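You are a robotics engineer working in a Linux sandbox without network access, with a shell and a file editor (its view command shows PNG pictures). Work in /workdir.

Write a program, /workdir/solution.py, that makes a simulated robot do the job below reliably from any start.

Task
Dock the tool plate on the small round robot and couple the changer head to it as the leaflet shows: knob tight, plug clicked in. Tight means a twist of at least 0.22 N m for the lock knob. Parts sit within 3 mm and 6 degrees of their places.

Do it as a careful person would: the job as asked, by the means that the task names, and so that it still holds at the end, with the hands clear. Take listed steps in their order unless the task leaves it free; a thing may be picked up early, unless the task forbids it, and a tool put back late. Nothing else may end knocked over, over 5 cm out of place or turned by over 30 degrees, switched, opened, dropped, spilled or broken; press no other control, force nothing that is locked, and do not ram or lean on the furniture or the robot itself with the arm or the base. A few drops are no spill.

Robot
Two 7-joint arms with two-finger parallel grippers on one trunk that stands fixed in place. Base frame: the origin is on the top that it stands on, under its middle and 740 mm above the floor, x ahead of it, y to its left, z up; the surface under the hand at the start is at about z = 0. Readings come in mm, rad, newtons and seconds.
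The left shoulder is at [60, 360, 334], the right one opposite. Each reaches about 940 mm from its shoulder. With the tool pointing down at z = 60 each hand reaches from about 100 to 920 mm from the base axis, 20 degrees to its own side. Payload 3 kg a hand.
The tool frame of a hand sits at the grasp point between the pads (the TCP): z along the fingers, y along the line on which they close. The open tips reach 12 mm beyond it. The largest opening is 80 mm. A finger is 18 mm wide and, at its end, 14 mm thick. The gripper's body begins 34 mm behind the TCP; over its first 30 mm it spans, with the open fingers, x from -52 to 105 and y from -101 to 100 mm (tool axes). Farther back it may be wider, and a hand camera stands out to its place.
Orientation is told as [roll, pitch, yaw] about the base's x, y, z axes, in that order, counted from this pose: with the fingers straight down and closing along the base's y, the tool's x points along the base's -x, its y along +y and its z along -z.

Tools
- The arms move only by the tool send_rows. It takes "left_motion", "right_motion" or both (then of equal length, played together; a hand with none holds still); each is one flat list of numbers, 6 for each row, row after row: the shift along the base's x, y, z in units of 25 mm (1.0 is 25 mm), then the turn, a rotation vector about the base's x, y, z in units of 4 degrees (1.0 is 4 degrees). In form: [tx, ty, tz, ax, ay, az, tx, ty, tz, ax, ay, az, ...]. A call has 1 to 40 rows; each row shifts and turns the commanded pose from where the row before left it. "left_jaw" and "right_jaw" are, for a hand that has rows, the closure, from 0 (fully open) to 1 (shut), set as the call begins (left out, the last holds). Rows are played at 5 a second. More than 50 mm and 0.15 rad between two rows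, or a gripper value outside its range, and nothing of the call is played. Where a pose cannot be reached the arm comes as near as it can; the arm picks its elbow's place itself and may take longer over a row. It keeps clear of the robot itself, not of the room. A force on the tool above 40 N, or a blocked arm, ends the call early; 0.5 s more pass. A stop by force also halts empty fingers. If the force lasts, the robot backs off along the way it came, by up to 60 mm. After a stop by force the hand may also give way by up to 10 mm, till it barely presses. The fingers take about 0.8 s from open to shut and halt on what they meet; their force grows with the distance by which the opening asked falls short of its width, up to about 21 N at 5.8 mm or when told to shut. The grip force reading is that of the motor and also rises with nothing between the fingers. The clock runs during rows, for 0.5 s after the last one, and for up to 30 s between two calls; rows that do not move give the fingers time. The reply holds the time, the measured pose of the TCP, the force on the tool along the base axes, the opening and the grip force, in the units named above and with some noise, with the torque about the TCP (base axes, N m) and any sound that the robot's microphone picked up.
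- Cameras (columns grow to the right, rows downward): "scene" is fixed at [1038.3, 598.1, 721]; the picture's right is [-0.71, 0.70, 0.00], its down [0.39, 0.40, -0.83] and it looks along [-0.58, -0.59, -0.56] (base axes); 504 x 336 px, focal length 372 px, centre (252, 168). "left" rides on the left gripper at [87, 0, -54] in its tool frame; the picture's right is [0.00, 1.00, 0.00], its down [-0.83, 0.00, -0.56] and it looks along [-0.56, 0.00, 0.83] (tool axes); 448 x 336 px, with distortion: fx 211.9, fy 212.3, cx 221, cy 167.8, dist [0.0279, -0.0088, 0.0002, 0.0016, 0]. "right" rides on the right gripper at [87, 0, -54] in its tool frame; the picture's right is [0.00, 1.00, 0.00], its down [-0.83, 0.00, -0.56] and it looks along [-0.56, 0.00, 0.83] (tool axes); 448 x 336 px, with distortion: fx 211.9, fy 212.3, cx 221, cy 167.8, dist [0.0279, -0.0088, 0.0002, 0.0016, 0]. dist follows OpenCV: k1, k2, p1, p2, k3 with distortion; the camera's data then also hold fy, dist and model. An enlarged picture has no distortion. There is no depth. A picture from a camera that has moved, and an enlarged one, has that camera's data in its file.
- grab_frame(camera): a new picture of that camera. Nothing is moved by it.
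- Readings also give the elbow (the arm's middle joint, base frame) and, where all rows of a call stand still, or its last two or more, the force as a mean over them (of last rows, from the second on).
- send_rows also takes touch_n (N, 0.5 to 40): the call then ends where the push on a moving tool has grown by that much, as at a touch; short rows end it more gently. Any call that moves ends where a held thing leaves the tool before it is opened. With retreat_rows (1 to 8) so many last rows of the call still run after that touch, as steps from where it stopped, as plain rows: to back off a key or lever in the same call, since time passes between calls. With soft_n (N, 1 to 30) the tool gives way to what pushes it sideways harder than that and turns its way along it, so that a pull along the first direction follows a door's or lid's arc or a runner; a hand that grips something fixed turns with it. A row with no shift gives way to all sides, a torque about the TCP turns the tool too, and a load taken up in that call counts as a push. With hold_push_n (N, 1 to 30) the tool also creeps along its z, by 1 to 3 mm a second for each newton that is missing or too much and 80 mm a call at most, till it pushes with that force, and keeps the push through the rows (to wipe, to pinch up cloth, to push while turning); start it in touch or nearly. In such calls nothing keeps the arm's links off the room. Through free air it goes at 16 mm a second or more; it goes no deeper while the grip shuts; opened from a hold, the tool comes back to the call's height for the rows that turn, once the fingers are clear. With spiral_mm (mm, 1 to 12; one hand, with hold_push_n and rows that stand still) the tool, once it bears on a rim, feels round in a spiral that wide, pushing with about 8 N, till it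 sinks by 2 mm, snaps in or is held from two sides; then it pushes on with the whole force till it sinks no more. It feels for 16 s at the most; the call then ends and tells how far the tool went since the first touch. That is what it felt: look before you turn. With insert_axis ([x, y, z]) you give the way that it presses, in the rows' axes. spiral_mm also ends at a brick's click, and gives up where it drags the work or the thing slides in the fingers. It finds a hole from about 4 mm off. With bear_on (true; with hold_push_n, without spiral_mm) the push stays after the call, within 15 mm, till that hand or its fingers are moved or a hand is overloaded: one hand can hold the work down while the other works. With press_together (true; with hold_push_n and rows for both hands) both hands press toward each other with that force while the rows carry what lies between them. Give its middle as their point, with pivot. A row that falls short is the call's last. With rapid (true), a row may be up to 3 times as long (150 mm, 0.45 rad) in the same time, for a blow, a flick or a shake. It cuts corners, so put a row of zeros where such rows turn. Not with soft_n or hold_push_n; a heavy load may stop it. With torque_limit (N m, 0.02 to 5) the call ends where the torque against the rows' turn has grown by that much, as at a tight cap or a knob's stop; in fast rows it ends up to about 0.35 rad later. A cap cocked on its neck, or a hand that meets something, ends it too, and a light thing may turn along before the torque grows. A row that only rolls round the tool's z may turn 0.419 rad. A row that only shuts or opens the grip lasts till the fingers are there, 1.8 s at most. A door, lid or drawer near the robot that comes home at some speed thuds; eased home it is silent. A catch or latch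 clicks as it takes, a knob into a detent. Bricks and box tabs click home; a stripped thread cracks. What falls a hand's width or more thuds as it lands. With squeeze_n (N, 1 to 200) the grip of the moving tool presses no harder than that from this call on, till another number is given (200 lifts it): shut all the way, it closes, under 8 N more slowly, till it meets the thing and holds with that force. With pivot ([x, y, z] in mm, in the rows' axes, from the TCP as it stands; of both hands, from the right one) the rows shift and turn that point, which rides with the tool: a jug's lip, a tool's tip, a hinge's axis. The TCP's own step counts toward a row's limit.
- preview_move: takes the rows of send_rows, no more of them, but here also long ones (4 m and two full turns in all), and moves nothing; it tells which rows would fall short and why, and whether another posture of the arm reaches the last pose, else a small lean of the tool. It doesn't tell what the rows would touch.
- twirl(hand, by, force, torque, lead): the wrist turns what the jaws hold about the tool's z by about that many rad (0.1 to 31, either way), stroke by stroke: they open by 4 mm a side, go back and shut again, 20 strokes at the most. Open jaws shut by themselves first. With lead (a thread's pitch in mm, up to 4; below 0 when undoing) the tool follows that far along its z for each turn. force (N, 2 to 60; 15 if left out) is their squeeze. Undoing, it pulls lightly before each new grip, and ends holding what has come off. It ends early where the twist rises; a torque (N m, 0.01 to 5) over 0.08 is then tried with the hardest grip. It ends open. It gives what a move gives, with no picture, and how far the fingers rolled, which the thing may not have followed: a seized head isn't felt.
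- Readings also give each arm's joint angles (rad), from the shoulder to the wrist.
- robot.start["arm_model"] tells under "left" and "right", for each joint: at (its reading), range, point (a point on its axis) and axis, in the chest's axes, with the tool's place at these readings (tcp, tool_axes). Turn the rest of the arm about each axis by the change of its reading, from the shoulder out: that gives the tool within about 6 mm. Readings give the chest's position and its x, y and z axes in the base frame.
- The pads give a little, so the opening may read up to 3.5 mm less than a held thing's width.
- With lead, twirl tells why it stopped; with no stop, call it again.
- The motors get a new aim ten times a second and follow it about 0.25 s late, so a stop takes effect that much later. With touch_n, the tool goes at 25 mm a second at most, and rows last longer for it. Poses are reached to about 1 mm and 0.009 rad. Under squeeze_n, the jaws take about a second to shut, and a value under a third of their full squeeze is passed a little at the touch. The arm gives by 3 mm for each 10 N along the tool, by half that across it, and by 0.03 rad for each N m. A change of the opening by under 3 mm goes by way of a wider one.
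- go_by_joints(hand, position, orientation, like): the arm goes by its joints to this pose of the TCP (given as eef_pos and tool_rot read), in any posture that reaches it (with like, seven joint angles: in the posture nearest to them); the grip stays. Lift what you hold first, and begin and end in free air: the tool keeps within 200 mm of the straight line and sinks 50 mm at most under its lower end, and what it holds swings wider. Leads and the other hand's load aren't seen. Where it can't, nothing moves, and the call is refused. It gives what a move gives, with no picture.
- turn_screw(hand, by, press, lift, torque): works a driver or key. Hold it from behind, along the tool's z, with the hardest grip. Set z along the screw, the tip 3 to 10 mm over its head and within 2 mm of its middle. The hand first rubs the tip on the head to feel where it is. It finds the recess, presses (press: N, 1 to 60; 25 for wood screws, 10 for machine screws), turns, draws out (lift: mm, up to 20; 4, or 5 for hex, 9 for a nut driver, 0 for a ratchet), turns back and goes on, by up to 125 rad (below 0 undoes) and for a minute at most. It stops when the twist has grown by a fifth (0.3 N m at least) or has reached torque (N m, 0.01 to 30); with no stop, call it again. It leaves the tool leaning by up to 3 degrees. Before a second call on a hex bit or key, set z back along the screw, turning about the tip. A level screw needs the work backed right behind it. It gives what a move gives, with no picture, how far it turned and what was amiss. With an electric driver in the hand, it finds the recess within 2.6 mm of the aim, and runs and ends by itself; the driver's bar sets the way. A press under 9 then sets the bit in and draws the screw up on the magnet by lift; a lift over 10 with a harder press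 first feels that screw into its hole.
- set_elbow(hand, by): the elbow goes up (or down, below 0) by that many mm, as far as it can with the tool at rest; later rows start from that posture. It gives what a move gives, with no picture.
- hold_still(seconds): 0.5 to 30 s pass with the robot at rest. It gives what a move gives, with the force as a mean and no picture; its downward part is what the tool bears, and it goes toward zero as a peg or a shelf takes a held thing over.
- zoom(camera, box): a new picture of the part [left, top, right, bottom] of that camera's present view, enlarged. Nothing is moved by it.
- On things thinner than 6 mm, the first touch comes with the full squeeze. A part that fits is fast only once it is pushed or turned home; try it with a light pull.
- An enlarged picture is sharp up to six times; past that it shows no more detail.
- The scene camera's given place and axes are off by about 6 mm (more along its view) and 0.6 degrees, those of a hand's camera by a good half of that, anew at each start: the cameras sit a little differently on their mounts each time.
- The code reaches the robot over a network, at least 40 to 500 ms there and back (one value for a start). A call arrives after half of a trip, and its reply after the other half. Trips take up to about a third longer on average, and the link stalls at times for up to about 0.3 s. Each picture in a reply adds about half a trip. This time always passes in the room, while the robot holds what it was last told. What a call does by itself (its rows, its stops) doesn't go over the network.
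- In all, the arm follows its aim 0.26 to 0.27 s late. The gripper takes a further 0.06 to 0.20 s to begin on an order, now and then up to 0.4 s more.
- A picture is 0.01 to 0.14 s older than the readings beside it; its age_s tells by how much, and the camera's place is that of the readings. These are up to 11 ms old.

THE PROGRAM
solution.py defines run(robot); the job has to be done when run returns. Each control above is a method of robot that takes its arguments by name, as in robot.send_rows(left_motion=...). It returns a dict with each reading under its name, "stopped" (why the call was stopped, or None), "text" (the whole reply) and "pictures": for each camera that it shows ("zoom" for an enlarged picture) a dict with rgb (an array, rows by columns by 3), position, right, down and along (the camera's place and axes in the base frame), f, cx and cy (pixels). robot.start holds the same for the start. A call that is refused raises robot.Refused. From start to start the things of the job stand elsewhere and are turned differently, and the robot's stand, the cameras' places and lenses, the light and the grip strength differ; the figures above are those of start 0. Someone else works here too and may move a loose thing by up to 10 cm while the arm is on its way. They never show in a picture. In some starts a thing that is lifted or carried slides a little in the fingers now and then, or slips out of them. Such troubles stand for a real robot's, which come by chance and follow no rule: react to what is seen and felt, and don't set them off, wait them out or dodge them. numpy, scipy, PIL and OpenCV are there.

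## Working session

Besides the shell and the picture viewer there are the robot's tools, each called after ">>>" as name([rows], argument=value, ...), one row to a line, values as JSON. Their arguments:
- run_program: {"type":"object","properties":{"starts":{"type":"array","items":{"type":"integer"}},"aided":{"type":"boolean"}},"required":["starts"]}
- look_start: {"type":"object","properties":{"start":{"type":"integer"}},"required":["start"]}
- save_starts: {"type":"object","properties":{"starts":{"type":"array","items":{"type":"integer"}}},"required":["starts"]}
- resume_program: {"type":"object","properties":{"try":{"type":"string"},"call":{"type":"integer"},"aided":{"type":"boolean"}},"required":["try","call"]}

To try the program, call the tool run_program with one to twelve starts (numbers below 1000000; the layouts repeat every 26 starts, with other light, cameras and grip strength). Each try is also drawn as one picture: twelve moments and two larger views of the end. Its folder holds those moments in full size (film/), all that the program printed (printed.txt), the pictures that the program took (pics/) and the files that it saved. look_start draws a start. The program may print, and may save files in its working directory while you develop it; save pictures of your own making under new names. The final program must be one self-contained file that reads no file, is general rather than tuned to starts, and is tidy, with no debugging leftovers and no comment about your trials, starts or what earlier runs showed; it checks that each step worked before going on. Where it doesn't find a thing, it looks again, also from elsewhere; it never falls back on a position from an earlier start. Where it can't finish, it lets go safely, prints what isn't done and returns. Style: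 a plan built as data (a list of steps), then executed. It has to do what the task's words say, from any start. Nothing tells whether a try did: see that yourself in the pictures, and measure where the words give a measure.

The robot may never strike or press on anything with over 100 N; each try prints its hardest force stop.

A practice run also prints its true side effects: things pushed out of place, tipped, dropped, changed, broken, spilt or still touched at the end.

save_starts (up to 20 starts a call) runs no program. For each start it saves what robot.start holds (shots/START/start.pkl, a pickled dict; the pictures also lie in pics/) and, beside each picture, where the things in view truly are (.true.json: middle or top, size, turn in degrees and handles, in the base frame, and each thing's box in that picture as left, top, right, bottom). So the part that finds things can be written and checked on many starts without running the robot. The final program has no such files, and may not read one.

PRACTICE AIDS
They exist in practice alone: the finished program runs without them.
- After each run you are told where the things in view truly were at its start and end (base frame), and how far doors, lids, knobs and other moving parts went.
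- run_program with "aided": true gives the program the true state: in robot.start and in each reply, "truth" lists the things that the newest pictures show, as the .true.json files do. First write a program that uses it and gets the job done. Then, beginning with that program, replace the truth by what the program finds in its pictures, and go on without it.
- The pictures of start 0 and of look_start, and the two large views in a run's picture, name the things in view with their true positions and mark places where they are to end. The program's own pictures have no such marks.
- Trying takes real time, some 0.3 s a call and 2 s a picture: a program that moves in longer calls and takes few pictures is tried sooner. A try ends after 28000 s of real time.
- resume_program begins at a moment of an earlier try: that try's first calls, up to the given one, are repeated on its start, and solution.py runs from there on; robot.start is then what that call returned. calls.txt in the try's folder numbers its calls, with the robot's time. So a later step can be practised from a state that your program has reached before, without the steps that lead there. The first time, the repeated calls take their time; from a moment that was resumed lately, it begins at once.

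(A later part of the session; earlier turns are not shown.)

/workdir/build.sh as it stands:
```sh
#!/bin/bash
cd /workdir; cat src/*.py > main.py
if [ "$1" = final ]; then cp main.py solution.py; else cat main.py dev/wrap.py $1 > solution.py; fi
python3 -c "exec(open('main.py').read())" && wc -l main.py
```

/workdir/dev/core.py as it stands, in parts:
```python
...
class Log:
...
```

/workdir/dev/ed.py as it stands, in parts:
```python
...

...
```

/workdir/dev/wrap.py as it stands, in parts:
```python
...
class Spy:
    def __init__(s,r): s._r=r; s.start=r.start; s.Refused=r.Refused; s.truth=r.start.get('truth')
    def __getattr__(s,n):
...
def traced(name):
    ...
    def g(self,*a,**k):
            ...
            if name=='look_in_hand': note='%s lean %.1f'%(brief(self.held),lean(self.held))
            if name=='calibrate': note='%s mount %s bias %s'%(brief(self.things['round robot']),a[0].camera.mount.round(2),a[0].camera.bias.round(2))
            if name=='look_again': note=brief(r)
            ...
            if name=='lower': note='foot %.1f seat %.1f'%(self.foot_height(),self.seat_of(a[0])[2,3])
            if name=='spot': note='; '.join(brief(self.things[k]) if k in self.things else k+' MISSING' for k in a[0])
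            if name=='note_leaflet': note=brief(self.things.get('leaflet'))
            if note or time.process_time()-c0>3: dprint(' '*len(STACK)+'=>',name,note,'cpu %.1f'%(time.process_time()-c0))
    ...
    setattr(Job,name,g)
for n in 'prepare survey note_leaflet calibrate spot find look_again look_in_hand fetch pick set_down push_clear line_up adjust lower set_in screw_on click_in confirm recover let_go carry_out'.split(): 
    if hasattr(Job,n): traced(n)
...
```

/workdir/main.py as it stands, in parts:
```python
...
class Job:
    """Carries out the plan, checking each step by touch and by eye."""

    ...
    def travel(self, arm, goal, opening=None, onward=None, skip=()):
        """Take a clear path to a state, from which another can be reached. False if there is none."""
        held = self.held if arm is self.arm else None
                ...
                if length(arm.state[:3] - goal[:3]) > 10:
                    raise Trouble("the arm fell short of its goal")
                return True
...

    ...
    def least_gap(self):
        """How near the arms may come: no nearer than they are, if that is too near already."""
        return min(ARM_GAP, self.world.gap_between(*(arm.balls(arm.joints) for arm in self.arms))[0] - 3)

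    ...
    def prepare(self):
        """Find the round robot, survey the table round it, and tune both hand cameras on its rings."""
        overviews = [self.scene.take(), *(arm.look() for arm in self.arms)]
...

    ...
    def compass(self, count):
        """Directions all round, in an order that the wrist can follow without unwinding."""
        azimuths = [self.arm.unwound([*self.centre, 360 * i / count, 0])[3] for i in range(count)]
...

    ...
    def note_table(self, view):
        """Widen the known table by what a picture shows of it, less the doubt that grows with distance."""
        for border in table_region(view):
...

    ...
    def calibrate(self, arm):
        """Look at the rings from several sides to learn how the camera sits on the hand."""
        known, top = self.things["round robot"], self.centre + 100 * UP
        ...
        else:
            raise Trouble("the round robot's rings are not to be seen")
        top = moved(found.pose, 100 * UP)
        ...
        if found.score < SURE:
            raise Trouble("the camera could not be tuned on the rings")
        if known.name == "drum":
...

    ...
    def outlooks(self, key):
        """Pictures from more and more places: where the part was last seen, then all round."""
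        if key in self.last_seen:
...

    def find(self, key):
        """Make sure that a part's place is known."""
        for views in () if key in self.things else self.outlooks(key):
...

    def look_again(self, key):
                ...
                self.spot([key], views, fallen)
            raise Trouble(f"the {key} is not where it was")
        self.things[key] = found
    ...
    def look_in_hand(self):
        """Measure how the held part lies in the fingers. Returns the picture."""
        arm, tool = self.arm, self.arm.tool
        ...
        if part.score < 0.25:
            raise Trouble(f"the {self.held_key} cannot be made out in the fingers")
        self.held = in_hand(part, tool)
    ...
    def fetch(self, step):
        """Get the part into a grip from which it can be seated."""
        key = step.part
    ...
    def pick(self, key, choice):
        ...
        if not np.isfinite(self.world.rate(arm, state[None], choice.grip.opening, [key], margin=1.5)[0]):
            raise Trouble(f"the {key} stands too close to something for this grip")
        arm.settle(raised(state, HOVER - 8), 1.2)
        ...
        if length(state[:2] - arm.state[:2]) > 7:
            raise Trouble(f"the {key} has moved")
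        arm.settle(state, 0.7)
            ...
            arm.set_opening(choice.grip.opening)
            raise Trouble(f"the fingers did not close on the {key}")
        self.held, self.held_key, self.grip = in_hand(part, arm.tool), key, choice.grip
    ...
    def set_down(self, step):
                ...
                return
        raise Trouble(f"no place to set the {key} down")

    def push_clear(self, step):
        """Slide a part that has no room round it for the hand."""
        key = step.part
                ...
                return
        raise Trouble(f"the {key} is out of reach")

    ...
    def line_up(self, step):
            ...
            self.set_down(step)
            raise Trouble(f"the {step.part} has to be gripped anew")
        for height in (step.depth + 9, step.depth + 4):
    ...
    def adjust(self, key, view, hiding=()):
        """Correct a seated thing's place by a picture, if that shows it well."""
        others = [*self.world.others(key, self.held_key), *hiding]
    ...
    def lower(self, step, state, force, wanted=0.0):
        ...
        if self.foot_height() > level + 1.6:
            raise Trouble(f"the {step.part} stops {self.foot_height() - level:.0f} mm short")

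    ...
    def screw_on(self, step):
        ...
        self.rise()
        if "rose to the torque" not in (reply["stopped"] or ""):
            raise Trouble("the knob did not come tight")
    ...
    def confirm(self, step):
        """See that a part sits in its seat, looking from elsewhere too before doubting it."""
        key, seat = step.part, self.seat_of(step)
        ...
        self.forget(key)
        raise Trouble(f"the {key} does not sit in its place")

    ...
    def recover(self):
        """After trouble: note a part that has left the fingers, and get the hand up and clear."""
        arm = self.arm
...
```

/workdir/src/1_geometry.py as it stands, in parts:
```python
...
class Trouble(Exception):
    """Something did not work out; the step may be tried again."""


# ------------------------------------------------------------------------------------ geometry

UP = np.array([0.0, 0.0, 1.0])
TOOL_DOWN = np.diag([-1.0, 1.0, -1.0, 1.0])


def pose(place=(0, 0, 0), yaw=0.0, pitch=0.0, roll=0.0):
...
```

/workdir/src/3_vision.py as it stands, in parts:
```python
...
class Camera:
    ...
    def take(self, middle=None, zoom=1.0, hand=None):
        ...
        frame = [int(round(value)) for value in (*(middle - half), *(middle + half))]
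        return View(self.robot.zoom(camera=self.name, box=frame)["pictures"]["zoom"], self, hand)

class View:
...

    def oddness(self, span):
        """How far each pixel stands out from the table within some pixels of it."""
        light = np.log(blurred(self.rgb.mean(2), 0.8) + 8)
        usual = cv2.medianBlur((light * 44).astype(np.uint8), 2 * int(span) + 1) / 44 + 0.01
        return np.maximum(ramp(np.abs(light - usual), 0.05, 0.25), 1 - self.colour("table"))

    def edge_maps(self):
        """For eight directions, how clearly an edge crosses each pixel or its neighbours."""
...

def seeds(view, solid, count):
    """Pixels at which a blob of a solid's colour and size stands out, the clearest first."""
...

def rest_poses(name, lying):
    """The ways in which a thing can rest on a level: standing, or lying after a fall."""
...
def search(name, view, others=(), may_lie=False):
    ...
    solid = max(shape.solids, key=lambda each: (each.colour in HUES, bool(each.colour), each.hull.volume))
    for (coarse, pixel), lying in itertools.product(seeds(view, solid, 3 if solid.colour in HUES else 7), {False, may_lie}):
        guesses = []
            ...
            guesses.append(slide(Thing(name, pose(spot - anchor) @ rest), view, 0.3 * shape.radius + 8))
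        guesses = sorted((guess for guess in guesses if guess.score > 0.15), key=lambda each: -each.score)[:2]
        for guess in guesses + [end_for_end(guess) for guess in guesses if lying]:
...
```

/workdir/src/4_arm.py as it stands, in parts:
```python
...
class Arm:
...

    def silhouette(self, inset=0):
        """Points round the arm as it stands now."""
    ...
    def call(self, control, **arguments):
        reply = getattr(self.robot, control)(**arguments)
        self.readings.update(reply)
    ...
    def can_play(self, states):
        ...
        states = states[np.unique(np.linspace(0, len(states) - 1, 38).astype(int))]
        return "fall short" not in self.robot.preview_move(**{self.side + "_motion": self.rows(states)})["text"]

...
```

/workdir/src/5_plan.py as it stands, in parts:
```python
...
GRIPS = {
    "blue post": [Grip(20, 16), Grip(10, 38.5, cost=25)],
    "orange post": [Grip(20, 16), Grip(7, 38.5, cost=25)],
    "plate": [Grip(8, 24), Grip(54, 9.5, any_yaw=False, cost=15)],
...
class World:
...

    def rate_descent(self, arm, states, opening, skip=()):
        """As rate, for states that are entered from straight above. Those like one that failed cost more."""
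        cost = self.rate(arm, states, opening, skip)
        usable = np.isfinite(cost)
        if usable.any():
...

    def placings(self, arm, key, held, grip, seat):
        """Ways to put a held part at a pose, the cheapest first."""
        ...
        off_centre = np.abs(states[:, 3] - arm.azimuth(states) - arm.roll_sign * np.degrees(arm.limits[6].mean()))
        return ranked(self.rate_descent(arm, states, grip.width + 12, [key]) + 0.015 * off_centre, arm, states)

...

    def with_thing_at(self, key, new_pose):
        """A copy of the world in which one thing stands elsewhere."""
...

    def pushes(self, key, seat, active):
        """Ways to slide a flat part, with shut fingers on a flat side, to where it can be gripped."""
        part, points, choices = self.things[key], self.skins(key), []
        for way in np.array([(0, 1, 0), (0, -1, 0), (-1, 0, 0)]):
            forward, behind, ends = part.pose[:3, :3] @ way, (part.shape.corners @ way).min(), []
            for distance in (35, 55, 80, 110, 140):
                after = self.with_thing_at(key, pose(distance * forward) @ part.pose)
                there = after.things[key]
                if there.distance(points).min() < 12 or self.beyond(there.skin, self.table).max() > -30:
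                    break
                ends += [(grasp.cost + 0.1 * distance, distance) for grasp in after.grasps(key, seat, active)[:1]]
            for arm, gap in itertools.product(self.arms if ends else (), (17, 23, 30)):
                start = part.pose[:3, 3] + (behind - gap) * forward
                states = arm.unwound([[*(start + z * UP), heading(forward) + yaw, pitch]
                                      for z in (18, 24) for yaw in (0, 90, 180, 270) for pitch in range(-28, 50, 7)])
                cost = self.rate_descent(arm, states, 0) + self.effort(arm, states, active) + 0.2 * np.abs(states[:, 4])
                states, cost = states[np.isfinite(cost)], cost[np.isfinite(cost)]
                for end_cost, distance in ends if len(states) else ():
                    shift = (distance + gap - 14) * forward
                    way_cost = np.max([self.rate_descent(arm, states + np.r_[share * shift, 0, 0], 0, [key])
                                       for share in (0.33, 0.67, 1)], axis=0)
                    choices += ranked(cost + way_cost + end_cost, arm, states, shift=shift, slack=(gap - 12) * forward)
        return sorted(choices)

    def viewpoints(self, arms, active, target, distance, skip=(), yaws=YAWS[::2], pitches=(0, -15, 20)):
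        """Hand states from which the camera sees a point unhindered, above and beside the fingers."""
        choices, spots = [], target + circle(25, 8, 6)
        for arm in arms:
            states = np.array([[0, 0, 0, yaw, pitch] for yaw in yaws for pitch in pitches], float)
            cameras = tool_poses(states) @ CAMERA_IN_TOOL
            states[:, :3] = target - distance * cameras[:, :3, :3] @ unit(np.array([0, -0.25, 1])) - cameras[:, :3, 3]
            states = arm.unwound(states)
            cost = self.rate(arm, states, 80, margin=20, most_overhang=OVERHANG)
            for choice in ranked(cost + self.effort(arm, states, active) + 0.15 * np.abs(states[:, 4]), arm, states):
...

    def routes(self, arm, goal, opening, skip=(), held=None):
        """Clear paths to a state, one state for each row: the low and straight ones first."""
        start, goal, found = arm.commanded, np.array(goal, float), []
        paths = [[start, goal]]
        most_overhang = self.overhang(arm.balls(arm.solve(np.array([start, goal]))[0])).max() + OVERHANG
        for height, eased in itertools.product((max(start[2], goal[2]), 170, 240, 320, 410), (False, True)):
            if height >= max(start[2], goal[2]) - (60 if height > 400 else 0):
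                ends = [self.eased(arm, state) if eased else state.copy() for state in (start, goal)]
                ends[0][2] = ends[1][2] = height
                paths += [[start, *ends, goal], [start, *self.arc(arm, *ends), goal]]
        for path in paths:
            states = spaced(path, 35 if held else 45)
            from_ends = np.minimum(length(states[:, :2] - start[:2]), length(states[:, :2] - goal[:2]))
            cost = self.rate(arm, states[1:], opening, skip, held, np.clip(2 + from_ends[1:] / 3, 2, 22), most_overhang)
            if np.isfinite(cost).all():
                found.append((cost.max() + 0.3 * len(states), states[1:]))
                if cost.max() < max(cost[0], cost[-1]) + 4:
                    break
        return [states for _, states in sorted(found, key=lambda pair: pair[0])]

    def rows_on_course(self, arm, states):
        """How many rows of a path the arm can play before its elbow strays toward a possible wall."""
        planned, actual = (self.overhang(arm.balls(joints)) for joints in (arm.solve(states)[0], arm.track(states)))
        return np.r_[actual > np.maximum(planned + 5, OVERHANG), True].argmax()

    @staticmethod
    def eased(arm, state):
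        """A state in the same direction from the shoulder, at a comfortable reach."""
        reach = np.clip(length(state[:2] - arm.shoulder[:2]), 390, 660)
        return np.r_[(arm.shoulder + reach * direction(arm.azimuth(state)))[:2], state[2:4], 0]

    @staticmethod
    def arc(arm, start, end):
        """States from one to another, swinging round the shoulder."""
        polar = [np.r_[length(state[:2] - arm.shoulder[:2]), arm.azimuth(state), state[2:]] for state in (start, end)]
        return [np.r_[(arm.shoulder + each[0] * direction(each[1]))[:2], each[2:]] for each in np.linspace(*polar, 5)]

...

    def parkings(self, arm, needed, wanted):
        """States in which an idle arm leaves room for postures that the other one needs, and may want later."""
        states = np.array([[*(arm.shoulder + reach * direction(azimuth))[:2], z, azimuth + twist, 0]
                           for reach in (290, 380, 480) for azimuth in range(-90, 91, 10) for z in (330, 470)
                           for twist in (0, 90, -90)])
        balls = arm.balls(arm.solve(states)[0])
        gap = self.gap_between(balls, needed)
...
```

```bash
cd /workdir && cat > dev/x1.py <<'E'
exec(open('/workdir/dev/ed.py').read())
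# ---- planning
between('5','    def routes(self, arm','    def rows_on_course','''    def routes(self, arm, goal, opening, skip=(), held=None):
        """Clear paths to a state, one state for each row. Tight or roundabout ones only if there are no others."""
        start, goal, found = arm.commanded, np.array(goal, float), []
        most_overhang = self.overhang(arm.balls(arm.solve(np.array([start, goal]))[0])).max() + OVERHANG
        for paths, margin in ((self.plain_paths, 22), (self.plain_paths, 9), (self.roundabout_paths, 9)):
            for path in paths(arm, start, goal):
                states = spaced(path, 35 if held or margin < 22 else 45)
                from_ends = np.minimum(length(states[1:, :2] - start[:2]), length(states[1:, :2] - goal[:2]))
                cost = self.rate(arm, states[1:], opening, skip, held, np.minimum(1 + from_ends / 3, margin), most_overhang)
                if np.isfinite(cost).all():
                    found.append((cost.max() + 0.3 * len(states), states[1:]))
                    if cost.max() < max(cost[0], cost[-1]) + 4 or len(found) > 5:
                        break
            if found:
                break
        return [states for _, states in sorted(found, key=lambda pair: pair[0])]

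    def plain_paths(self, arm, start, goal):
        """Straight there, or up, across and down."""
        yield [start, goal]
        for height, eased in itertools.product((max(start[2], goal[2]), 170, 240, 320, 410), (False, True)):
            if height >= max(start[2], goal[2]) - (60 if height > 400 else 0):
                ends = [self.eased(arm, state) if eased else state.copy() for state in (start, goal)]
                ends[0][2] = ends[1][2] = height
                yield [start, *ends, goal]
                yield [start, *self.arc(arm, *ends), goal]

    def roundabout_paths(self, arm, start, goal):
        """Paths that leave and arrive by points picked at random."""
        chance = np.random.default_rng(0)
        for _ in range(25):
            ends = np.array([start, goal]) + chance.normal(size=(2, 5)) * (70, 70, 0, 15, 8)
            ends[:, 2] = np.maximum(ends[:, 2], chance.uniform(170, 380))
            yield [start, *self.arc(arm, *ends), goal]

''')
sub('5','''    def rate_descent(self, arm, states, opening, skip=()):''','''    def rate_descent(self, arm, states, opening, skip=(), margin=2.5):''')
sub('5','''        cost = self.rate(arm, states, opening, skip)
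        usable''','''        cost = self.rate(arm, states, opening, skip, margin=margin)
        usable''')
sub('5','''    def placings(self, arm, key, held, grip, seat):''','''    def placings(self, arm, key, held, grip, seat, margin=2.5):''')
sub('5','''        return ranked(self.rate_descent(arm, states, grip.width + 12, [key]) + 0.015 * off_centre, arm, states)''','''        return ranked(self.rate_descent(arm, states, grip.width + 12, [key], margin) + 0.015 * off_centre, arm, states)''')
between('5','    def pushes(self, key','    def viewpoints','''    def pushes(self, key, seat, active):
        """Ways to slide a flat or lying part, with shut fingers, to where it can be gripped."""
        part, points, choices = self.things[key], self.skins(key), []
        ways = [(0, 1, 0), (0, -1, 0)] + ([(-1, 0, 0)] if upright(part) else [(0, 0, 1), (0, 0, -1)])
        for forward in np.array(ways) @ part.pose[:3, :3].T:
            ends = []
            for distance in (35, 55, 80, 110, 140):
                after = self.with_thing_at(key, pose(distance * forward) @ part.pose)
                there = after.things[key]
                if there.distance(points).min() < min(12, part.distance(points).min() - 2) or not self.bears(there):
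                    break
                ends += [(grasp.cost + 0.1 * distance, distance) for grasp in after.grasps(key, seat, active)[:1]]
            behind = part.middle + ((part.skin - part.middle) @ forward).min() * forward
            for arm, gap in itertools.product(self.arms if ends else (), (17, 23, 30)):
                states = arm.unwound([[*(behind - gap * forward), heading(forward) + yaw, pitch]
                                      for yaw in (0, 90, 180, 270) for pitch in range(-28, 50, 7)])
                states[:, 2] = part.skin[:, 2].min() + np.abs(tool_poses(states)[:, 2, :3]) @ FINGER_TIP + 3
                cost = self.rate_descent(arm, states, 0) + self.effort(arm, states, active) + 0.2 * np.abs(states[:, 4])
                states, cost = states[np.isfinite(cost)], cost[np.isfinite(cost)]
                for end_cost, distance in sorted(ends)[:3] if len(states) else ():
                    shift = (distance + gap - 14) * forward
                    way_cost = np.max([self.rate_descent(arm, states + np.r_[share * shift, 0, 0], 0, [key])
                                       for share in (0.33, 0.67, 1)], axis=0)
                    choices += ranked(cost + way_cost + end_cost, arm, states, shift=shift, slack=(gap - 12) * forward)
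        return sorted(choices)

    def bears(self, thing):
        """Whether a thing is well inside the edge of the table, or of the round robot if it is up there."""
        if thing.skin[:, 2].min() > 50:
            return length((thing.skin - self.things["round robot"].middle)[:, :2]).max() < 105
        return self.beyond(thing.skin, self.table).max() < -30

''')
between('5','    def parkings(self','        states = np.array([[*(arm.shoulder + reach','''    def parkings(self, arm, needed, wanted):
        """States in which an idle arm leaves room for postures that the other one needs, and may want later."""
''')
sub('5','''        balls = arm.balls(arm.solve(states)[0])
        gap = self''','''        balls = arm.postures(states)
        gap = self''')
sub('5','self.overhang(arm.balls(arm.solve(np.array([start, goal]))[0])).max()','self.overhang(arm.postures([start, goal])).max()')
sub('5','''        planned, actual = (self.overhang(arm.balls(joints)) for joints in (arm.solve(states)[0], arm.track(states)))
''','''        planned, actual = self.overhang(arm.postures(states)), self.overhang(arm.balls(arm.track(states)))
''')
sub('4','''    def silhouette(self, inset=0):''','''    def postures(self, states):
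        return self.balls(self.solve(np.array(states, float))[0])

    def silhouette(self, inset=0):''')
# ---- vision
between('3','    def oddness(self, span):','    def edge_maps','''    def oddness(self, span):
        """How far each pixel stands out, in light or colour, from what lies within some pixels of it."""
        logs = np.log(blurred(self.rgb, 0.8) + 8)
        excess = logs - cv2.medianBlur((logs * 44 + 0.5).astype(np.uint8), 2 * int(span) + 1) / 44
        return np.maximum(ramp(np.abs(excess.mean(2)), 0.05, 0.25), ramp(np.abs(excess[..., 0] - excess[..., 2]), 0.08, 0.17))

''')
between('3','def seeds(view, solid, count):','def rest_poses','''def seeds(view, solid, others):
    """Pixels at which a blob of a solid's colour and size stands out, the clearest first."""
    span, coarse = np.sort(np.ptp(solid.corners, axis=0))[1] * view.scale(view.at_height(view.size / 2, 0)), view
    while span > 20:
        span, coarse = span / 2, coarse.halved()
    plain = solid.colour == "steel"
    image = coarse.oddness(2 * span + 2) if plain else coarse.colour(solid.colour)
    blob = blurred(image, 0.3 * span + 0.3) - (1.3 if plain else 0.8) * blurred(image, 1.3 * span + 1)
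    peaks = np.argwhere((blob == cv2.dilate(blob, np.ones((int(span) | 1,) * 2))) & (blob > 0.08))
    for pixel in peaks[np.argsort(-blob[tuple(peaks.T)])][:40, ::-1] * view.focal / coarse.focal:
        level = level_under(view, pixel, 6, others)
        spot = view.at_height(pixel, level + 6)
        if length(spot[:2]) < 1300 and view.shows(spot[None], others)[0]:
            yield pixel, level


''')
between('3','    for (coarse, pixel), lying in','        guesses = sorted((guess for guess in guesses if guess.score > 0.15)','''    sites = itertools.islice(seeds(view, solid, others), 3 if solid.colour in HUES else 8)
    for (pixel, level), lying in itertools.product(sites, {False, may_lie}):
        guesses = []
        for rest in rest_poses(name, lying):
            anchor = moved(rest, solid.corners.mean(0))
            guess = Thing(name, pose(view.at_height(pixel, level + anchor[2]) - anchor) @ rest)
            guesses.append(slide(guess, view, 0.3 * shape.radius + 8))
''')
sub('3','''        return View(self.robot.zoom(camera=self.name, box=frame)["pictures"]["zoom"], self, hand)''','''        return View(ask(self.robot, "zoom", camera=self.name, box=frame)["pictures"]["zoom"], self, hand)''')
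sub('1','''    """Something did not work out; the step may be tried again."""
''','''    """Something did not work out; the step may be tried again."""


def ask(robot, control, **arguments):
    try:
        return getattr(robot, control)(**arguments)
    except robot.Refused as refusal:
        raise Trouble(f"{control} was refused: {refusal}") from refusal
''')
sub('4','reply = getattr(self.robot, control)(**arguments)','reply = ask(self.robot, control, **arguments)')
sub('4','''self.robot.preview_move(**{self.side + "_motion": self.rows(states)})["text"]''','''ask(self.robot, "preview_move", **{self.side + "_motion": self.rows(states)})["text"]''')
E
python3 dev/x1.py; cat > src/6_job.py <<'E'
# ----------------------------------------------------------------------------------------- job

@dataclass(frozen=True)
class Step:
    """Bring a part to its seat on a base.

    `seat` is where its foot ends up, `depth` how far it sinks to get there, and `proud` how far
    above the seat it comes to rest before it is screwed or pressed home.
    """
    action: str
    part: str
    base: str
    seat: tuple
    depth: float
    proud: float = 0


PLAN = [
    Step("set_in", "blue post", "round robot", (-38, 0, 88), 12),
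    Step("set_in", "orange post", "round robot", (38, 0, 88), 12),
    Step("set_in", "plate", "round robot", (0, 0, 124), 13),
    Step("set_in", "pin 1", "plate", (*PIN_HOLES[0], 4), 12),
    Step("set_in", "pin 2", "plate", (*PIN_HOLES[1], 4), 12),
    Step("set_in", "head", "plate", (0, 0, 16), 38),
    Step("screw_on", "knob", "head", (0, 0, 26), 12, proud=12),
    Step("click_in", "plug", "head", (64, 0, 16), 10, proud=4),
]
SEARCH_ORDER = ("holder", "plate", "head", "knob", "plug", "blue post", "orange post", "pin 1", "pin 2")
ATTEMPTS = 10
SURE = 0.5
THREAD_PITCH = 1.25
TIGHTENING_TWIST = 0.35


def kind_of(key):
    return key.rstrip(" 12")


class Job:
    """Carries out the plan, checking each step by touch and by eye."""

    def __init__(self, robot):
        readings = dict(robot.start)
        self.arms = [Arm(robot, side, readings) for side in ("left", "right")]
        self.scene = Camera(robot, "scene")
        self.world = World(self.arms)
        self.things = self.world.things
        self.arm = self.arms[0]
        self.held = self.held_key = self.grip = None
        self.last_seen, self.on_thread = {}, False

    # Getting about.

    def travel(self, arm, goal, opening=None, onward=None):
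        """Take a clear path to a state, from which another can be reached. False if there is none."""
        held = self.held if arm is self.arm else None
        for states in self.world.routes(arm, goal, opening or arm.opening, [self.held_key], held)[:2]:
            whole = states if onward is None else np.vstack([states, spaced([goal, onward], 30)[1:]])
            if self.make_room(arm, whole) and arm.can_play(whole):
                self.arm = arm
                self.follow(arm, states, opening)
                if length(arm.state[:3] - goal[:3]) > 10:
                    raise Trouble("the arm fell short of its goal")
                return True
        return False

    def follow(self, arm, states, opening=None):
        """Play a path. Near the table's edge, lift the elbow before it strays and feel the way."""
        while len(states):
            count = self.world.rows_on_course(arm, states)
            if count < min(3, len(states)):
                arm.lift_elbow()
                count = max(self.world.rows_on_course(arm, states), 2)
            risky = self.world.overhang(arm.postures(states[:count])) > 2 * OVERHANG
            count = np.r_[risky != risky[0], True].argmax()
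            self.checked(arm.play(states[:count], opening, **({"touch_n": 10} if risky[0] else {})))
            states = states[count:]
        self.world.note_free(arm.silhouette(OVERHANG + 5))

    def visit(self, viewpoints):
        """Go to the best viewpoint that can be got to. False if there is none."""
        return any(self.travel(choice.arm, choice.state, 80) for choice in viewpoints[:6])

    def approach(self, choices, height, opening=None):
        """Go to some height above the best choice that can be got to, and return that choice."""
        for choice in choices[:8]:
            if self.travel(choice.arm, raised(choice.state, height), choice.grip.opening if choice.grip else opening,
                           choice.state):
                return choice
            self.world.failures.append(choice)
        return None

    def other(self, arm):
        return self.arms[arm is self.arms[0]]

    def least_gap(self):
        """How near the arms may come: no nearer than they are, if that is too near already."""
        return min(ARM_GAP, self.world.gap_between(*(arm.balls(arm.joints) for arm in self.arms))[0] - 3)

    def make_room(self, arm, states):
        """See that the other arm is clear of these states and, if it can be, of the way on to the work."""
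        over_work = arm.unwound([[*self.centre[:2], 220, yaw, 0] for yaw in (0, 90, 180, 270)])
        onward = np.linspace(np.r_[states[-1, :2], 240, states[-1, 3:]], over_work[0], 5)
        idle, needed, wanted = self.other(arm), arm.postures(states), arm.postures([*onward, *over_work])
        clear, ample = (self.world.gap_between(idle.balls(idle.joints), balls)[0] > self.least_gap()
                        for balls in (needed, wanted))
        return (clear and ample) or self.park(idle, needed, wanted) or clear

    def park(self, arm, needed, wanted):
        """Take an empty hand out of the way of some postures of the other arm. False if there is no way out."""
        other = self.other(arm)
        standing, least = other.balls(other.joints), self.least_gap()
        for choice in self.world.parkings(arm, needed, wanted)[:6]:
            for route in self.world.routes(arm, choice.state, arm.opening, [self.held_key]):
                if self.world.gap_between(arm.postures(route), standing).min() > least and arm.can_play(route):
                    self.follow(arm, route)
                    return True
        return False

    def holds(self):
        return abs(self.arm.opening - self.grip.width) < 4.5

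    def checked(self, reply):
        if self.held and not self.holds():
            raise Trouble(f"the {self.held_key} has left the fingers")
        if reply["stopped"]:
            raise Trouble(reply["stopped"])

    def rise(self):
        self.checked(self.arm.shift(HOVER * UP, 20))

    # Looking.

    def prepare(self):
        """Find the round robot, survey the table round it, and tune both hand cameras on its rings."""
        self.things.clear()
        overviews = [self.scene.take(), *(arm.look() for arm in self.arms)]
        self.things["round robot"] = find_drum(overviews[0])
        self.world.note_free(overviews[0].eye[None])
        for view in overviews:
            self.note_table(view)
        self.arm = min(self.arms, key=lambda arm: abs(length(self.centre - arm.shoulder * (1, 1, 0)) - 500))
        views = [view for azimuth in self.compass(4) for view in self.survey(azimuth)]
        self.note_leaflet(overviews + views)
        for arm in (self.arm, self.other(self.arm)):
            self.calibrate(arm)
        self.note_leaflet(views, self.things.get("leaflet"))
        for key in SEARCH_ORDER:
            self.things.update({key: part for part in self.sightings(key, views)[:1] if part.score > SURE})

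    @property
    def centre(self):
        return self.things["round robot"].pose[:3, 3] * (1, 1, 0)

    def compass(self, count):
        """Directions all round, in an order that the wrist can follow without unwinding."""
        azimuths = [self.arm.unwound([*self.centre, 360 * i / count, 0])[3] for i in range(count)]
        return sorted(azimuths, key=lambda yaw: yaw * np.sign(np.mean(azimuths) - self.arm.state[3] + 1e-6))

    def panorama(self, viewpoints):
        """Two pictures side by side from the best of some viewpoints."""
        if not self.visit(viewpoints):
            return []
        views = [self.arm.look_at_pixel((column, 0), 1.75) for column in (0, self.arm.camera.size[0])]
        for view in views:
            self.note_table(view)
        return views

    def survey(self, azimuth, radius=270, distance=480):
        """Pictures of the table, looking outward from the round robot."""
        return self.panorama(self.world.viewpoints(self.arms, self.arm, self.centre + radius * direction(azimuth), distance,
                                                   yaws=azimuth + np.array([0, -20, 20]), pitches=(0, 12, -12)))

    def note_table(self, view):
        """Widen the known table by what a picture shows of it, less the doubt that grows with distance."""
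        for border in table_region(view):
            points = view.at_height(border[::4, 0], 0)
            doubt = 5 + 0.012 * length(points - view.eye) ** 2 / view.eye[2]
            points += doubt[:, None] * unit(self.centre - points)
            self.world.table = hull_of(self.world.table, points[doubt < 60, :2])

    def note_leaflet(self, views, known=None):
        others = self.world.others("leaflet")
        leaflet = refine(known, views, [10, 10, 0, 0, 0, 3], others, reaches=(8, 4)) if known else find_leaflet(views, others)
        if leaflet:
            self.things["leaflet"] = leaflet

    def calibrate(self, arm):
        """Look at the rings from several sides to learn how the camera sits on the hand."""
        known, top = self.things["round robot"], self.centre + 100 * UP
        for distance in (300, 380, 250):
            if self.visit(self.world.viewpoints([arm], arm, top, distance, ["round robot"])):
                views = [arm.look(top, 150)]
                found = find_rings(self.centre, views[0])
                if found:
                    break
        else:
            raise Trouble("the round robot's rings are not to be seen")
        top = moved(found.pose, 100 * UP)
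        for azimuth, distance, pitch in zip(self.compass(4), (150, 210, 150, 210), (0, 20, 20, 0)):
            if self.visit(self.world.viewpoints([arm], arm, top, distance, yaws=azimuth + np.array([0, -25, 25]),
                                                pitches=(pitch, pitch - 15))):
                views.append(arm.look(top, 65))
        found = tune_camera(found, views)
        if found.score < SURE:
            raise Trouble("the camera could not be tuned on the rings")
        if known.name == "drum":
            self.things["round robot"] = found
        else:
            arm.set_bias(known.pose[:3, 3] - found.pose[:3, 3])

    def sightings(self, key, views, may_lie=False):
        """Where these pictures may show a part, the likeliest first."""
        found = [thing for view in views for thing in search(kind_of(key), view, self.world.others(key), may_lie)]
        return sorted(found, key=lambda thing: -thing.score)

    def forget(self, key):
        if key in self.things:
            self.last_seen[key] = self.things.pop(key).middle

    def outlooks(self, key):
        """Pictures from more and more places: where the part was last seen, then all round."""
        if key in self.last_seen:
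            for distance, yaws in ((320, YAWS[::2]), (400, self.arm.state[3] + np.array([120, 150, 180, 210, 240]))):
                yield self.panorama(self.world.viewpoints(self.arms, self.arm, self.last_seen[key] * (1, 1, 0), distance,
                                                          ["round robot"], yaws))
        for count, radius, distance in ((4, 200, 480), (7, 170, 340), (7, 430, 400)):
            for azimuth in self.compass(count):
                if self.world.beyond(self.centre + radius * direction(azimuth), self.world.table) < 0:
                    yield self.survey(azimuth, radius, distance)

    def guesses(self, step):
        """Where a missing part may be: in its seat if it was lost there, else where pictures suggest."""
        seat = self.seat_of(step) @ pose(step.proud * UP)
        if step.part in self.last_seen and length((self.last_seen[step.part] - seat[:3, 3])[:2]) < 15:
            yield Thing(kind_of(step.part), seat)
        tried = []
        for views in self.outlooks(step.part):
            for guess in self.sightings(step.part, views, may_lie=True):
                if guess.score > 0.33 and all(length(guess.middle - place) > 20 for place in tried):
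                    tried.append(guess.middle)
                    yield guess

    def inspect(self, key, guess):
        """Take a close look at where a part may be, and note how it rests there. False if it is not there."""
        world = self.world.with_thing(key, guess)
        if not self.visit(world.viewpoints(self.arms, self.arm, guess.middle, 200, [key])):
            return False
        view = self.arm.look(guess.middle, min(guess.shape.radius, 70) + 30)
        found = self.sightings(key, [view], may_lie=True) + [judged(guess, view, self.world.others(key))]
        best = max(found, key=lambda thing: thing.score)
        if best.score > SURE:
            self.things[key] = best
        return best.score > SURE

    def find(self, step):
        """Make sure that a part's place is known."""
        if step.part not in self.things and not any(self.inspect(step.part, guess) for guess in self.guesses(step)):
            raise Trouble(f"the {step.part} is not to be seen")

    def look_again(self, key):
        """Measure a loose part from close by, unless it is hidden. One that has gone is forgotten."""
        part, others = self.things[key], self.world.others(key)
        view = self.arm.look(part.middle, min(part.shape.radius, 70) + 22)
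        if visible_share(part, view, others) > 0.3:
            part = self.things[key] = judged(slide(part, view, 14, others), view, others)
            if part.score < 0.45:
                self.forget(key)
                raise Trouble(f"the {key} is not where it was")
        return part

    def look_in_hand(self):
        """Measure how the held part lies in the fingers. Returns the picture."""
        tool = self.arm.tool
        part = self.held.at(tool @ self.held.pose)
        view = self.arm.look(part.middle, min(part.shape.radius, 40) + 18)
        part = fit_in_hand(part, view, tool)
        if part.score < 0.25:
            raise Trouble(f"the {self.held_key} cannot be made out in the fingers")
        self.held = in_hand(part, tool)
        return view

    # Picking up and setting down.

    def seat_of(self, step):
        return self.things[step.base].pose @ pose(step.seat)

    def grasps(self, step, world):
        """A part that is to be screwed on has to be in line with the hand."""
        return world.grasps(step.part, self.seat_of(step), self.arm, 3 if step.action == "screw_on" else 90)

    def fetch(self, step):
        """Get the part into a grip from which it can be seated."""
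        for turn in range(6):
            self.find(step)
            choices = self.grasps(step, self.world)
            choice = self.approach(choices, HOVER)
            if choice:
                self.pick(step.part, choice)
                if choice.direct:
                    return
                self.set_down(step)
            elif not choices or turn > 1:
                self.push_clear(step)
        raise Trouble(f"no good grip on the {step.part}")

    def pick(self, key, choice):
        arm, planned = self.arm, self.things[key]

        def grasp_on(part):
            state = state_of(part.pose @ inverse(planned.pose) @ tool_poses(choice.state)[0])
            return np.r_[state[:3], choice.state[3] + wrapped(state[3] - choice.state[3]), choice.state[4]]

        state = grasp_on(self.look_again(key))
        self.world.failures.append(choice)
        if not np.isfinite(self.world.rate(arm, state[None], choice.grip.opening, [key], margin=1.2)[0]):
            raise Trouble(f"the {key} stands too close to something for this grip")
        arm.settle(raised(state, HOVER - 8), 1.2)
        self.checked(arm.glide(state, 5, touch_n=6))
        part = self.look_again(key)
        state = grasp_on(part)
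        if length(state[:2] - arm.state[:2]) > 7:
            raise Trouble(f"the {key} has moved")
        arm.settle(state, 0.7)
        arm.set_opening(0)
        if abs(arm.opening - choice.grip.width) > 4:
            arm.set_opening(choice.grip.opening)
            raise Trouble(f"the fingers did not close on the {key}")
        self.world.failures.pop()
        self.held, self.held_key, self.grip = in_hand(part, arm.tool), key, choice.grip
        self.held.pose[1, 3] -= moved(self.held.pose, choice.grip.tips * UP)[1]
        self.rise()

    def bring(self, seat, height):
        """Carry the held part to that height above a pose. Returns the hand state for the pose itself, if any."""
        choice = self.approach(self.world.placings(self.arm, self.held_key, self.held, self.grip, seat, 0.3), height)
        return choice.state if choice else None

    def state_for(self, seat, like):
        """The hand state, near a given one, that puts the held part at a pose."""
        held, tool = self.held.pose, tool_poses(like)[0]
        seat = tool @ in_hand(self.held.at(seat), tool).pose
        state = state_of(seat @ inverse(held))
        state[3] = like[3] + wrapped(state[3] - like[3])
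        state[:3] += seat[:3, 3] - (tool_poses(state)[0] @ held)[:3, 3]
        return state

    def foot_height(self):
        return (self.arm.tool @ self.held.pose)[2, 3]

    def let_go(self, at=None):
        self.things[self.held_key] = self.held.at(self.arm.tool @ self.held.pose if at is None else at)
        self.held = self.held_key = None
        self.arm.set_opening(min(self.grip.width + 12, 80))
        self.rise()

    def put_at(self, place):
        """Set the held part down on the table at a pose. False if that cannot be reached."""
        state = self.bring(place, 30)
        if state is None:
            return False
        self.look_in_hand()
        state = self.state_for(place, state)
        self.checked(self.arm.glide(raised(state, 8), 10))
        self.arm.glide(raised(state, -4), 1.5, touch_n=3)
        self.let_go(place)
        return True

    def set_down(self, step):
        """Put the held part on a free spot of the table, where it can be gripped better."""
        key, fallbacks = self.held_key, []
        for place in self.world.free_places(key):
            if self.world.placings(self.arm, key, self.held, self.grip, place, 0.3):
                later = self.grasps(step, self.world.with_thing(key, self.held.at(place)))
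                if later and later[0].direct and self.put_at(place):
                    return
                fallbacks += [place] * bool(later)
        if not any(self.put_at(place) for place in fallbacks[:6]):
            raise Trouble(f"no place to set the {key} down")

    def push_clear(self, step):
        """Slide a part that has no room round it for the hand."""
        key, part = step.part, self.things[step.part]
        topples = part.name in ROUND_PARTS and part.name != "knob" and upright(part)
        choice = None if topples else self.approach(self.world.pushes(key, self.seat_of(step), self.arm), HOVER, 0.1)
        if choice is None:
            self.forget(key)
            raise Trouble(f"the {key} is out of reach")
        self.world.failures.append(choice)
        self.checked(self.arm.glide(choice.state, 5, touch_n=6))
        self.arm.shift(choice.shift, 4, touch_n=15)
        self.things[key] = part.at(pose((self.arm.state[:3] - choice.state[:3] - choice.slack) * (1, 1, 0)) @ part.pose)
        self.arm.shift(-4 * unit(choice.shift), 4)
        self.rise()
        if not self.inspect(key, self.things[key]):
            self.forget(key)

    # Seating.

    def line_up(self, step):
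        """Bring the part just above its seat. Returns the hand state that would seat it."""
        if not self.held:
            self.fetch(step)
        state = self.bring(self.seat_of(step), step.depth + 22)
        if state is None:
            self.set_down(step)
            raise Trouble(f"the {step.part} has to be gripped anew")
        self.checked(self.arm.glide(raised(state, step.depth + 11), 8, touch_n=5))
        view = self.look_in_hand()
        self.adjust(step.base, view, [self.held.at(self.arm.tool @ self.held.pose)])
        state = self.state_for(self.seat_of(step), state)
        self.checked(self.arm.glide(raised(state, step.depth + 4), 8, touch_n=5))
        self.arm.settle(raised(state, step.depth + 4))
        return state

    def adjust(self, key, view, hiding=()):
        """Correct a seated thing's place by a picture, if that shows it well."""
        others = [*self.world.others(key, self.held_key), *hiding]
        thing = self.things[key]
        if len(outline(thing, view, others)[0]) > 45:
            found = refine(thing, [view], [0.7, 0.7, 0, 0, 0, 0.4], others, reaches=(5, 3, 2))
            if found.score > SURE:
                self.things[key] = found

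    def lower(self, step, state, force):
        """Lower the part till it comes to rest, feeling for the hole if need be."""
        level = self.seat_of(step)[2, 3] + step.proud
        self.arm.shift((state[2] + step.proud - 4 - self.arm.state[2]) * UP, 2, touch_n=force)
        if self.foot_height() > level + 1.6:
            self.arm.play([self.arm.commanded] * 3, hold_push_n=12, spiral_mm=3, insert_axis=[0, 0, -1])
        if not self.holds():
            raise Trouble(f"the {step.part} has left the fingers")
        if self.foot_height() > level + 1.6:
            raise Trouble(f"the {step.part} stops {self.foot_height() - level:.0f} mm short")

    def set_in(self, step):
        state = self.line_up(step)
        self.lower(step, state, 8)
        self.arm.settle(np.r_[state[:2], self.arm.state[2] + 0.5, state[3:]], 0.6)
        self.let_go()
        self.confirm(step)

    def screw_on(self, step):
        """Start the knob on the stud and turn it till the twist is reached with the knob down on the head."""
        if not self.on_thread:
            self.lower(step, self.line_up(step), 4)
            self.things[step.part], self.held, self.held_key = self.held.at(self.seat_of(step)), None, None
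            self.on_thread = True
        else:
            self.return_to_knob(step)
        arm, axis, tight = self.arm, self.seat_of(step)[:3, 3] + (GRIPS["knob"][0].tips + FINGER_TIP[2]) * UP, False
        for _ in range(5):
            reply = arm.call("twirl", hand=arm.side, by=25, lead=THREAD_PITCH, torque=TIGHTENING_TWIST)
            arm.trust_readings(1.0)
            tight = "rose to the torque" in (reply["stopped"] or "")
            if reply["stopped"]:
                break
            arm.settle(np.r_[axis[:2], max(arm.state[2], axis[2]), arm.state[3], 0], 0.8)
        excess = self.feel_top(self.things[step.part])
        if not tight or abs(excess) > 1.8:
            self.on_thread = -3 < excess < step.proud - 2.5
            if not self.on_thread:
                self.forget(step.part)
            raise Trouble(f"the knob is not tight; its top is {excess:.1f} mm above its place")

    def return_to_knob(self, step):
        knob, grip = self.things[step.part], GRIPS["knob"][0]
        choices = [choice for choice in self.grasps(step, self.world) if choice.state[4] == 0]
        choice = self.approach(choices, HOVER)
        if choice is None:
            raise Trouble("the knob is out of reach")
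        self.checked(self.arm.glide(raised(choice.state, 3), 5, touch_n=6))

    def feel_top(self, part):
        """How much higher than expected shut fingers find a part's top."""
        arm, top = self.arm, part.skin[:, 2].max()
        state = np.r_[part.middle[:2], top + FINGER_TIP[2], arm.state[3], 0]
        self.checked(arm.glide(raised(state, 18), 10))
        arm.set_opening(8)
        arm.glide(raised(state, -5), 1.5, touch_n=3)
        excess = arm.state[2] - state[2]
        self.rise()
        return excess

    def click_in(self, step):
        """Press the plug home, a little harder each time, till it is heard to click or stands a light pull."""
        state, arm = self.line_up(step), self.arm
        self.lower(step, state, 6)
        for force in (15, 22, 30):
            reply = arm.glide(raised(state, -force / 3), 1, touch_n=force)
            heard = any(sound in reply["text"] for sound in ("snap", "click"))
            if heard:
                break
        arm.glide(np.r_[state[:2], max(arm.state[2], state[2] - 0.5), state[3:]], 2)
        if not heard:
            arm.set_opening(0)
            if not arm.shift(5 * UP, 0.5, touch_n=2.5)["stopped"]:
                raise Trouble("the plug did not click in")
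            arm.glide(state, 1, touch_n=6)
        self.let_go()
        self.confirm(step)

    def confirm(self, step):
        """See that a part sits in its seat, looking from elsewhere too before doubting it."""
        key, seat = step.part, self.seat_of(step)
        part, others = Thing(kind_of(key), seat), self.world.others(key)
        for yaw in (None, 90, -90):
            if yaw is not None:
                self.visit(self.world.viewpoints([self.arm], self.arm, part.middle, 190, [key],
                                                 self.arm.state[3] + yaw + np.array([0, -30, 30, 180])))
            view = self.arm.look(part.middle, min(part.shape.radius, 60) + 15)
            found = judged(part, view, others, [1.5, 1.5, 0, 0, 0, 0 if part.name in ROUND_PARTS else 1.5])
            if found.score > 0.3 and length(found.pose[:2, 3] - seat[:2, 3]) < 2.5:
                self.things[key] = found
                return
        self.forget(key)
        raise Trouble(f"the {key} does not sit in its place")

    # The whole job.

    def recover(self):
        """After trouble: note a part that has left the fingers, and get the hand up and clear."""
        arm = self.arm
        if self.held and not self.holds():
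            self.things[self.held_key] = self.held.at(arm.tool @ self.held.pose)
            self.forget(self.held_key)
            self.held = self.held_key = None
        cramped = not np.isfinite(self.world.rate(arm, arm.state[None], arm.opening, [self.held_key], self.held, 20)[0])
        if cramped or arm.state[2] < 65:
            arm.shift(HOVER * UP, 10, touch_n=15)

    def attempt(self, label, action, *arguments, tries=ATTEMPTS):
        """Do something, recovering from trouble and trying again. False if it never works."""
        self.world.failures.clear()
        for turn in range(tries):
            try:
                if turn:
                    self.recover()
                action(*arguments)
                return True
            except Trouble as trouble:
                print(f"{label}: {trouble}")
        return False

    def stand_back(self):
        """Put down whatever is still held, and take both hands away from the work."""
        self.recover()
        if self.held and not any(self.put_at(place) for place in self.world.free_places(self.held_key)[:12]):
            self.arm.shift(-self.arm.state[2] * UP, 5, touch_n=4)
            self.let_go()
        other = self.other(self.arm)
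        if "round robot" in self.things and not self.park(self.arm, *[other.balls(other.joints)] * 2):
            self.rise()


def run(robot):
    job, remaining = Job(robot), list(PLAN)
    try:
        if job.attempt("survey", job.prepare, tries=3):
            while remaining and job.attempt(remaining[0].part, getattr(job, remaining[0].action), remaining[0]):
                print(f"{remaining.pop(0).part}: done")
    finally:
        job.attempt("hands clear", job.stand_back, tries=2)
        print("Not done: " + ", ".join(step.part for step in remaining) if remaining else "The job is done.")
E
cat > dev/x2.py <<'E'
exec(open('/workdir/dev/ed.py').read())
between('5','    def with_thing_at(','    def pushes(','''    def with_thing(self, key, thing):
        """A copy of the world in which one thing stands elsewhere."""
        world = copy.copy(self)
        world.things = {**self.things, key: thing}
        return world

''')
sub('5','''                after = self.with_thing_at(key, pose(distance * forward) @ part.pose)
                there = after.things[key]
''','''                there = part.at(pose(distance * forward) @ part.pose)
''')
sub('5','''                ends += [(grasp.cost + 0.1 * distance, distance) for grasp in after.grasps(key, seat, active)[:1]]''','''                grasps = self.with_thing(key, there).grasps(key, seat, active)
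                ends += [(grasp.cost + 0.1 * distance, distance) for grasp in grasps[:1]]''')
sub('6','''        knob, grip = self.things[step.part], GRIPS["knob"][0]
''','')
sub('dev/wrap.py',"""            if name=='spot': note='; '.join(brief(self.things[k]) if k in self.things else k+' MISSING' for k in a[0])
""","""            if name=='prepare': note='; '.join(brief(self.things[k]) if k in self.things else k+' MISSING' for k in SEARCH_ORDER)
            if name=='inspect': note=brief(self.things[a[0]]) if r else 'NOT THERE'
            if name=='feel_top': note='%.2f'%r
            if name=='approach': note=brief(r) if r else 'NONE of %d'%len(a[0])
""")
sub('dev/wrap.py',"calibrate spot find","calibrate inspect approach feel_top stand_back park find")
sub('dev/wrap.py',"s.truth=r.start.get('truth')","s.truth=r.start.get('truth')")
E
python3 dev/x2.py; ./build.sh
```

```text
1884 main.py
```

```bash
cd /workdir && python3 - <<'E'
exec(open('/workdir/dev/ed.py').read())
sub('6','''        if not heard:
            arm.set_opening(0)
''','''        if not heard:
''')
E
cat > dev/a12.py <<'E'
exec(open('/workdir/dev/core.py').read())
for s in sys.argv[1:]:
    L=Log('012_start'+s); j=job_at(L,'spot',0)
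    ids=[i for i,v in enumerate(L.V) if v['tag'].endswith('prepare/survey')]; views=[]
    for i in ids:
        v=L.view(i,False); a=j.arms[L.V[i]['cam']=='right']; v=View(L.V[i]['pic'],a.camera,Thing('hand',pose(a.camera.bias-L.V[i]['bias'])@L.V[i]['tool'],hand_shape(80,False))); views.append(v)
    T=true_things([L.V[i]['truth'] for i in ids]); out=[]; t0=time.time()
    for key in SEARCH_ORDER:
        F=j.sightings(key,views); tr=[t for t in T.values() if t.name==kind_of(key)]
        d=lambda x:min([length(x.middle-t.middle) for t in tr],default=99)
        false=[x.score for x in F if d(x)>12]
        if F and F[0].score>SURE: j.things[key]=F[0]
        out.append('%s %s%s'%(key[:3],'%.2f/%.0f'%(F[0].score,d(F[0])) if F else '-',' (%.2f)'%max(false) if false else ''))
    print(s,'%.0fs'%(time.time()-t0),' | '.join(out),flush=True)
E
(python3 dev/a12.py 1 2 3 4 5 6 > /tmp/a & python3 dev/a12.py 7 8 9 10 11 12 > /tmp/b; wait; cat /tmp/a /tmp/b)
```

```text
1 26s hol 0.92/1 (0.16) | pla 0.69/1 (0.11) | hea 0.83/1 (0.10) | kno 0.83/1 | plu 0.88/0 | blu 0.95/1 | ora 0.66/1 | pin 0.96/1 (0.66) | pin 0.95/1 (0.66)
2 26s hol 0.90/0 (0.48) | pla 0.75/1 | hea 0.78/2 (0.13) | kno 0.79/3 | plu 0.79/2 | blu 0.90/1 | ora 0.82/2 | pin 0.95/1 (0.61) | pin 0.91/1 (0.61)
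3 24s hol 0.82/0 (0.18) | pla 0.79/1 | hea 0.77/1 | kno 0.88/0 | plu 0.87/1 | blu 0.94/1 | ora 0.84/1 | pin 0.96/1 (0.56) | pin 0.95/0 (0.56)
4 29s hol 0.78/1 (0.31) | pla 0.75/1 (0.15) | hea 0.73/3 (0.10) | kno 0.77/0 | plu 0.79/1 | blu 0.86/1 | ora 0.71/1 | pin 0.95/1 (0.69) | pin 0.94/1 (0.69)
5 28s hol 0.87/1 (0.59) | pla 0.81/0 | hea 0.84/0 (0.10) | kno 0.84/1 | plu 0.87/1 | blu 0.94/1 | ora 0.75/2 | pin 0.97/0 (0.59) | pin 0.92/1 (0.59)
6 23s hol 0.85/1 (0.50) | pla 0.82/1 | hea 0.83/1 (0.10) | kno 0.75/2 | plu 0.86/1 | blu 0.96/2 | ora 0.93/2 | pin 0.95/1 (0.70) | pin 0.92/1 (0.70)
7 29s hol 0.97/1 (0.31) | pla 0.86/1 | hea 0.81/2 (0.07) | kno 0.88/1 (0.12) | plu 0.88/0 | blu 0.92/1 | ora 0.59/1 | pin 0.98/1 (0.65) | pin 0.97/1 (0.65)
8 28s hol 0.89/1 (0.41) | pla 0.79/0 | hea 0.77/1 (0.07) | kno 0.72/3 | plu 0.83/1 | blu 0.96/1 | ora 0.88/1 | pin 0.97/3 (0.63) | pin 0.81/3 (0.63)
9 24s hol 0.93/1 (0.26) | pla 0.78/1 | hea 0.84/1 (0.24) | kno 0.77/2 | plu 0.81/2 | blu 0.83/1 | ora 0.85/2 | pin 0.86/2 (0.54) | pin 0.80/1 (0.54)
10 29s hol 0.89/0 (0.24) | pla 0.87/1 | hea 0.79/1 | kno 0.87/1 | plu 0.91/1 | blu 0.95/0 | ora 0.92/0 | pin 0.97/1 (0.67) | pin 0.96/2 (0.67)
11 25s hol 0.93/1 (0.44) | pla 0.88/1 | hea 0.82/2 | kno 0.84/1 | plu 0.85/1 | blu 0.94/1 | ora 0.84/0 | pin 0.97/2 (0.74) | pin 0.96/1 (0.74)
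12 26s hol 0.80/1 (0.54) | pla 0.79/2 | hea 0.85/1 | kno 0.85/1 | plu 0.86/0 | blu 0.94/1 | ora 0.83/2 | pin 0.96/3 (0.70) | pin 0.96/3 (0.70)
```

```bash
cd /workdir && cat > dev/a13.py <<'E'
exec(open('/workdir/dev/core.py').read())
ims=[]
for s in ('1','6','11'):
    L=Log('012_start'+s); j=job_at(L,'carry_out',0)
    ids=[i for i,v in enumerate(L.V) if v['tag'].endswith('prepare/survey')]; F=[]
    for i in ids:
        a=j.arms[L.V[i]['cam']=='right']; v=View(L.V[i]['pic'],a.camera,Thing('hand',pose(a.camera.bias-L.V[i]['bias'])@L.V[i]['tool'],hand_shape(80,False)))
        F+=[(x,v) for x in search('pin',v,j.world.others(),True)]
    F.sort(key=lambda p:-p[0].score); seen=[]
    for x,v in F:
        if len(seen)<6 and all(length(x.middle-m)>15 for m in seen): seen.append(x.middle); ims.append(overlay(v,[x],k=4,crop=100,label='%.2f z%.0f'%(x.score,x.middle[2])))
show(ims,cols=6)
E
python3 dev/a13.py
```

```text
(no output)
```

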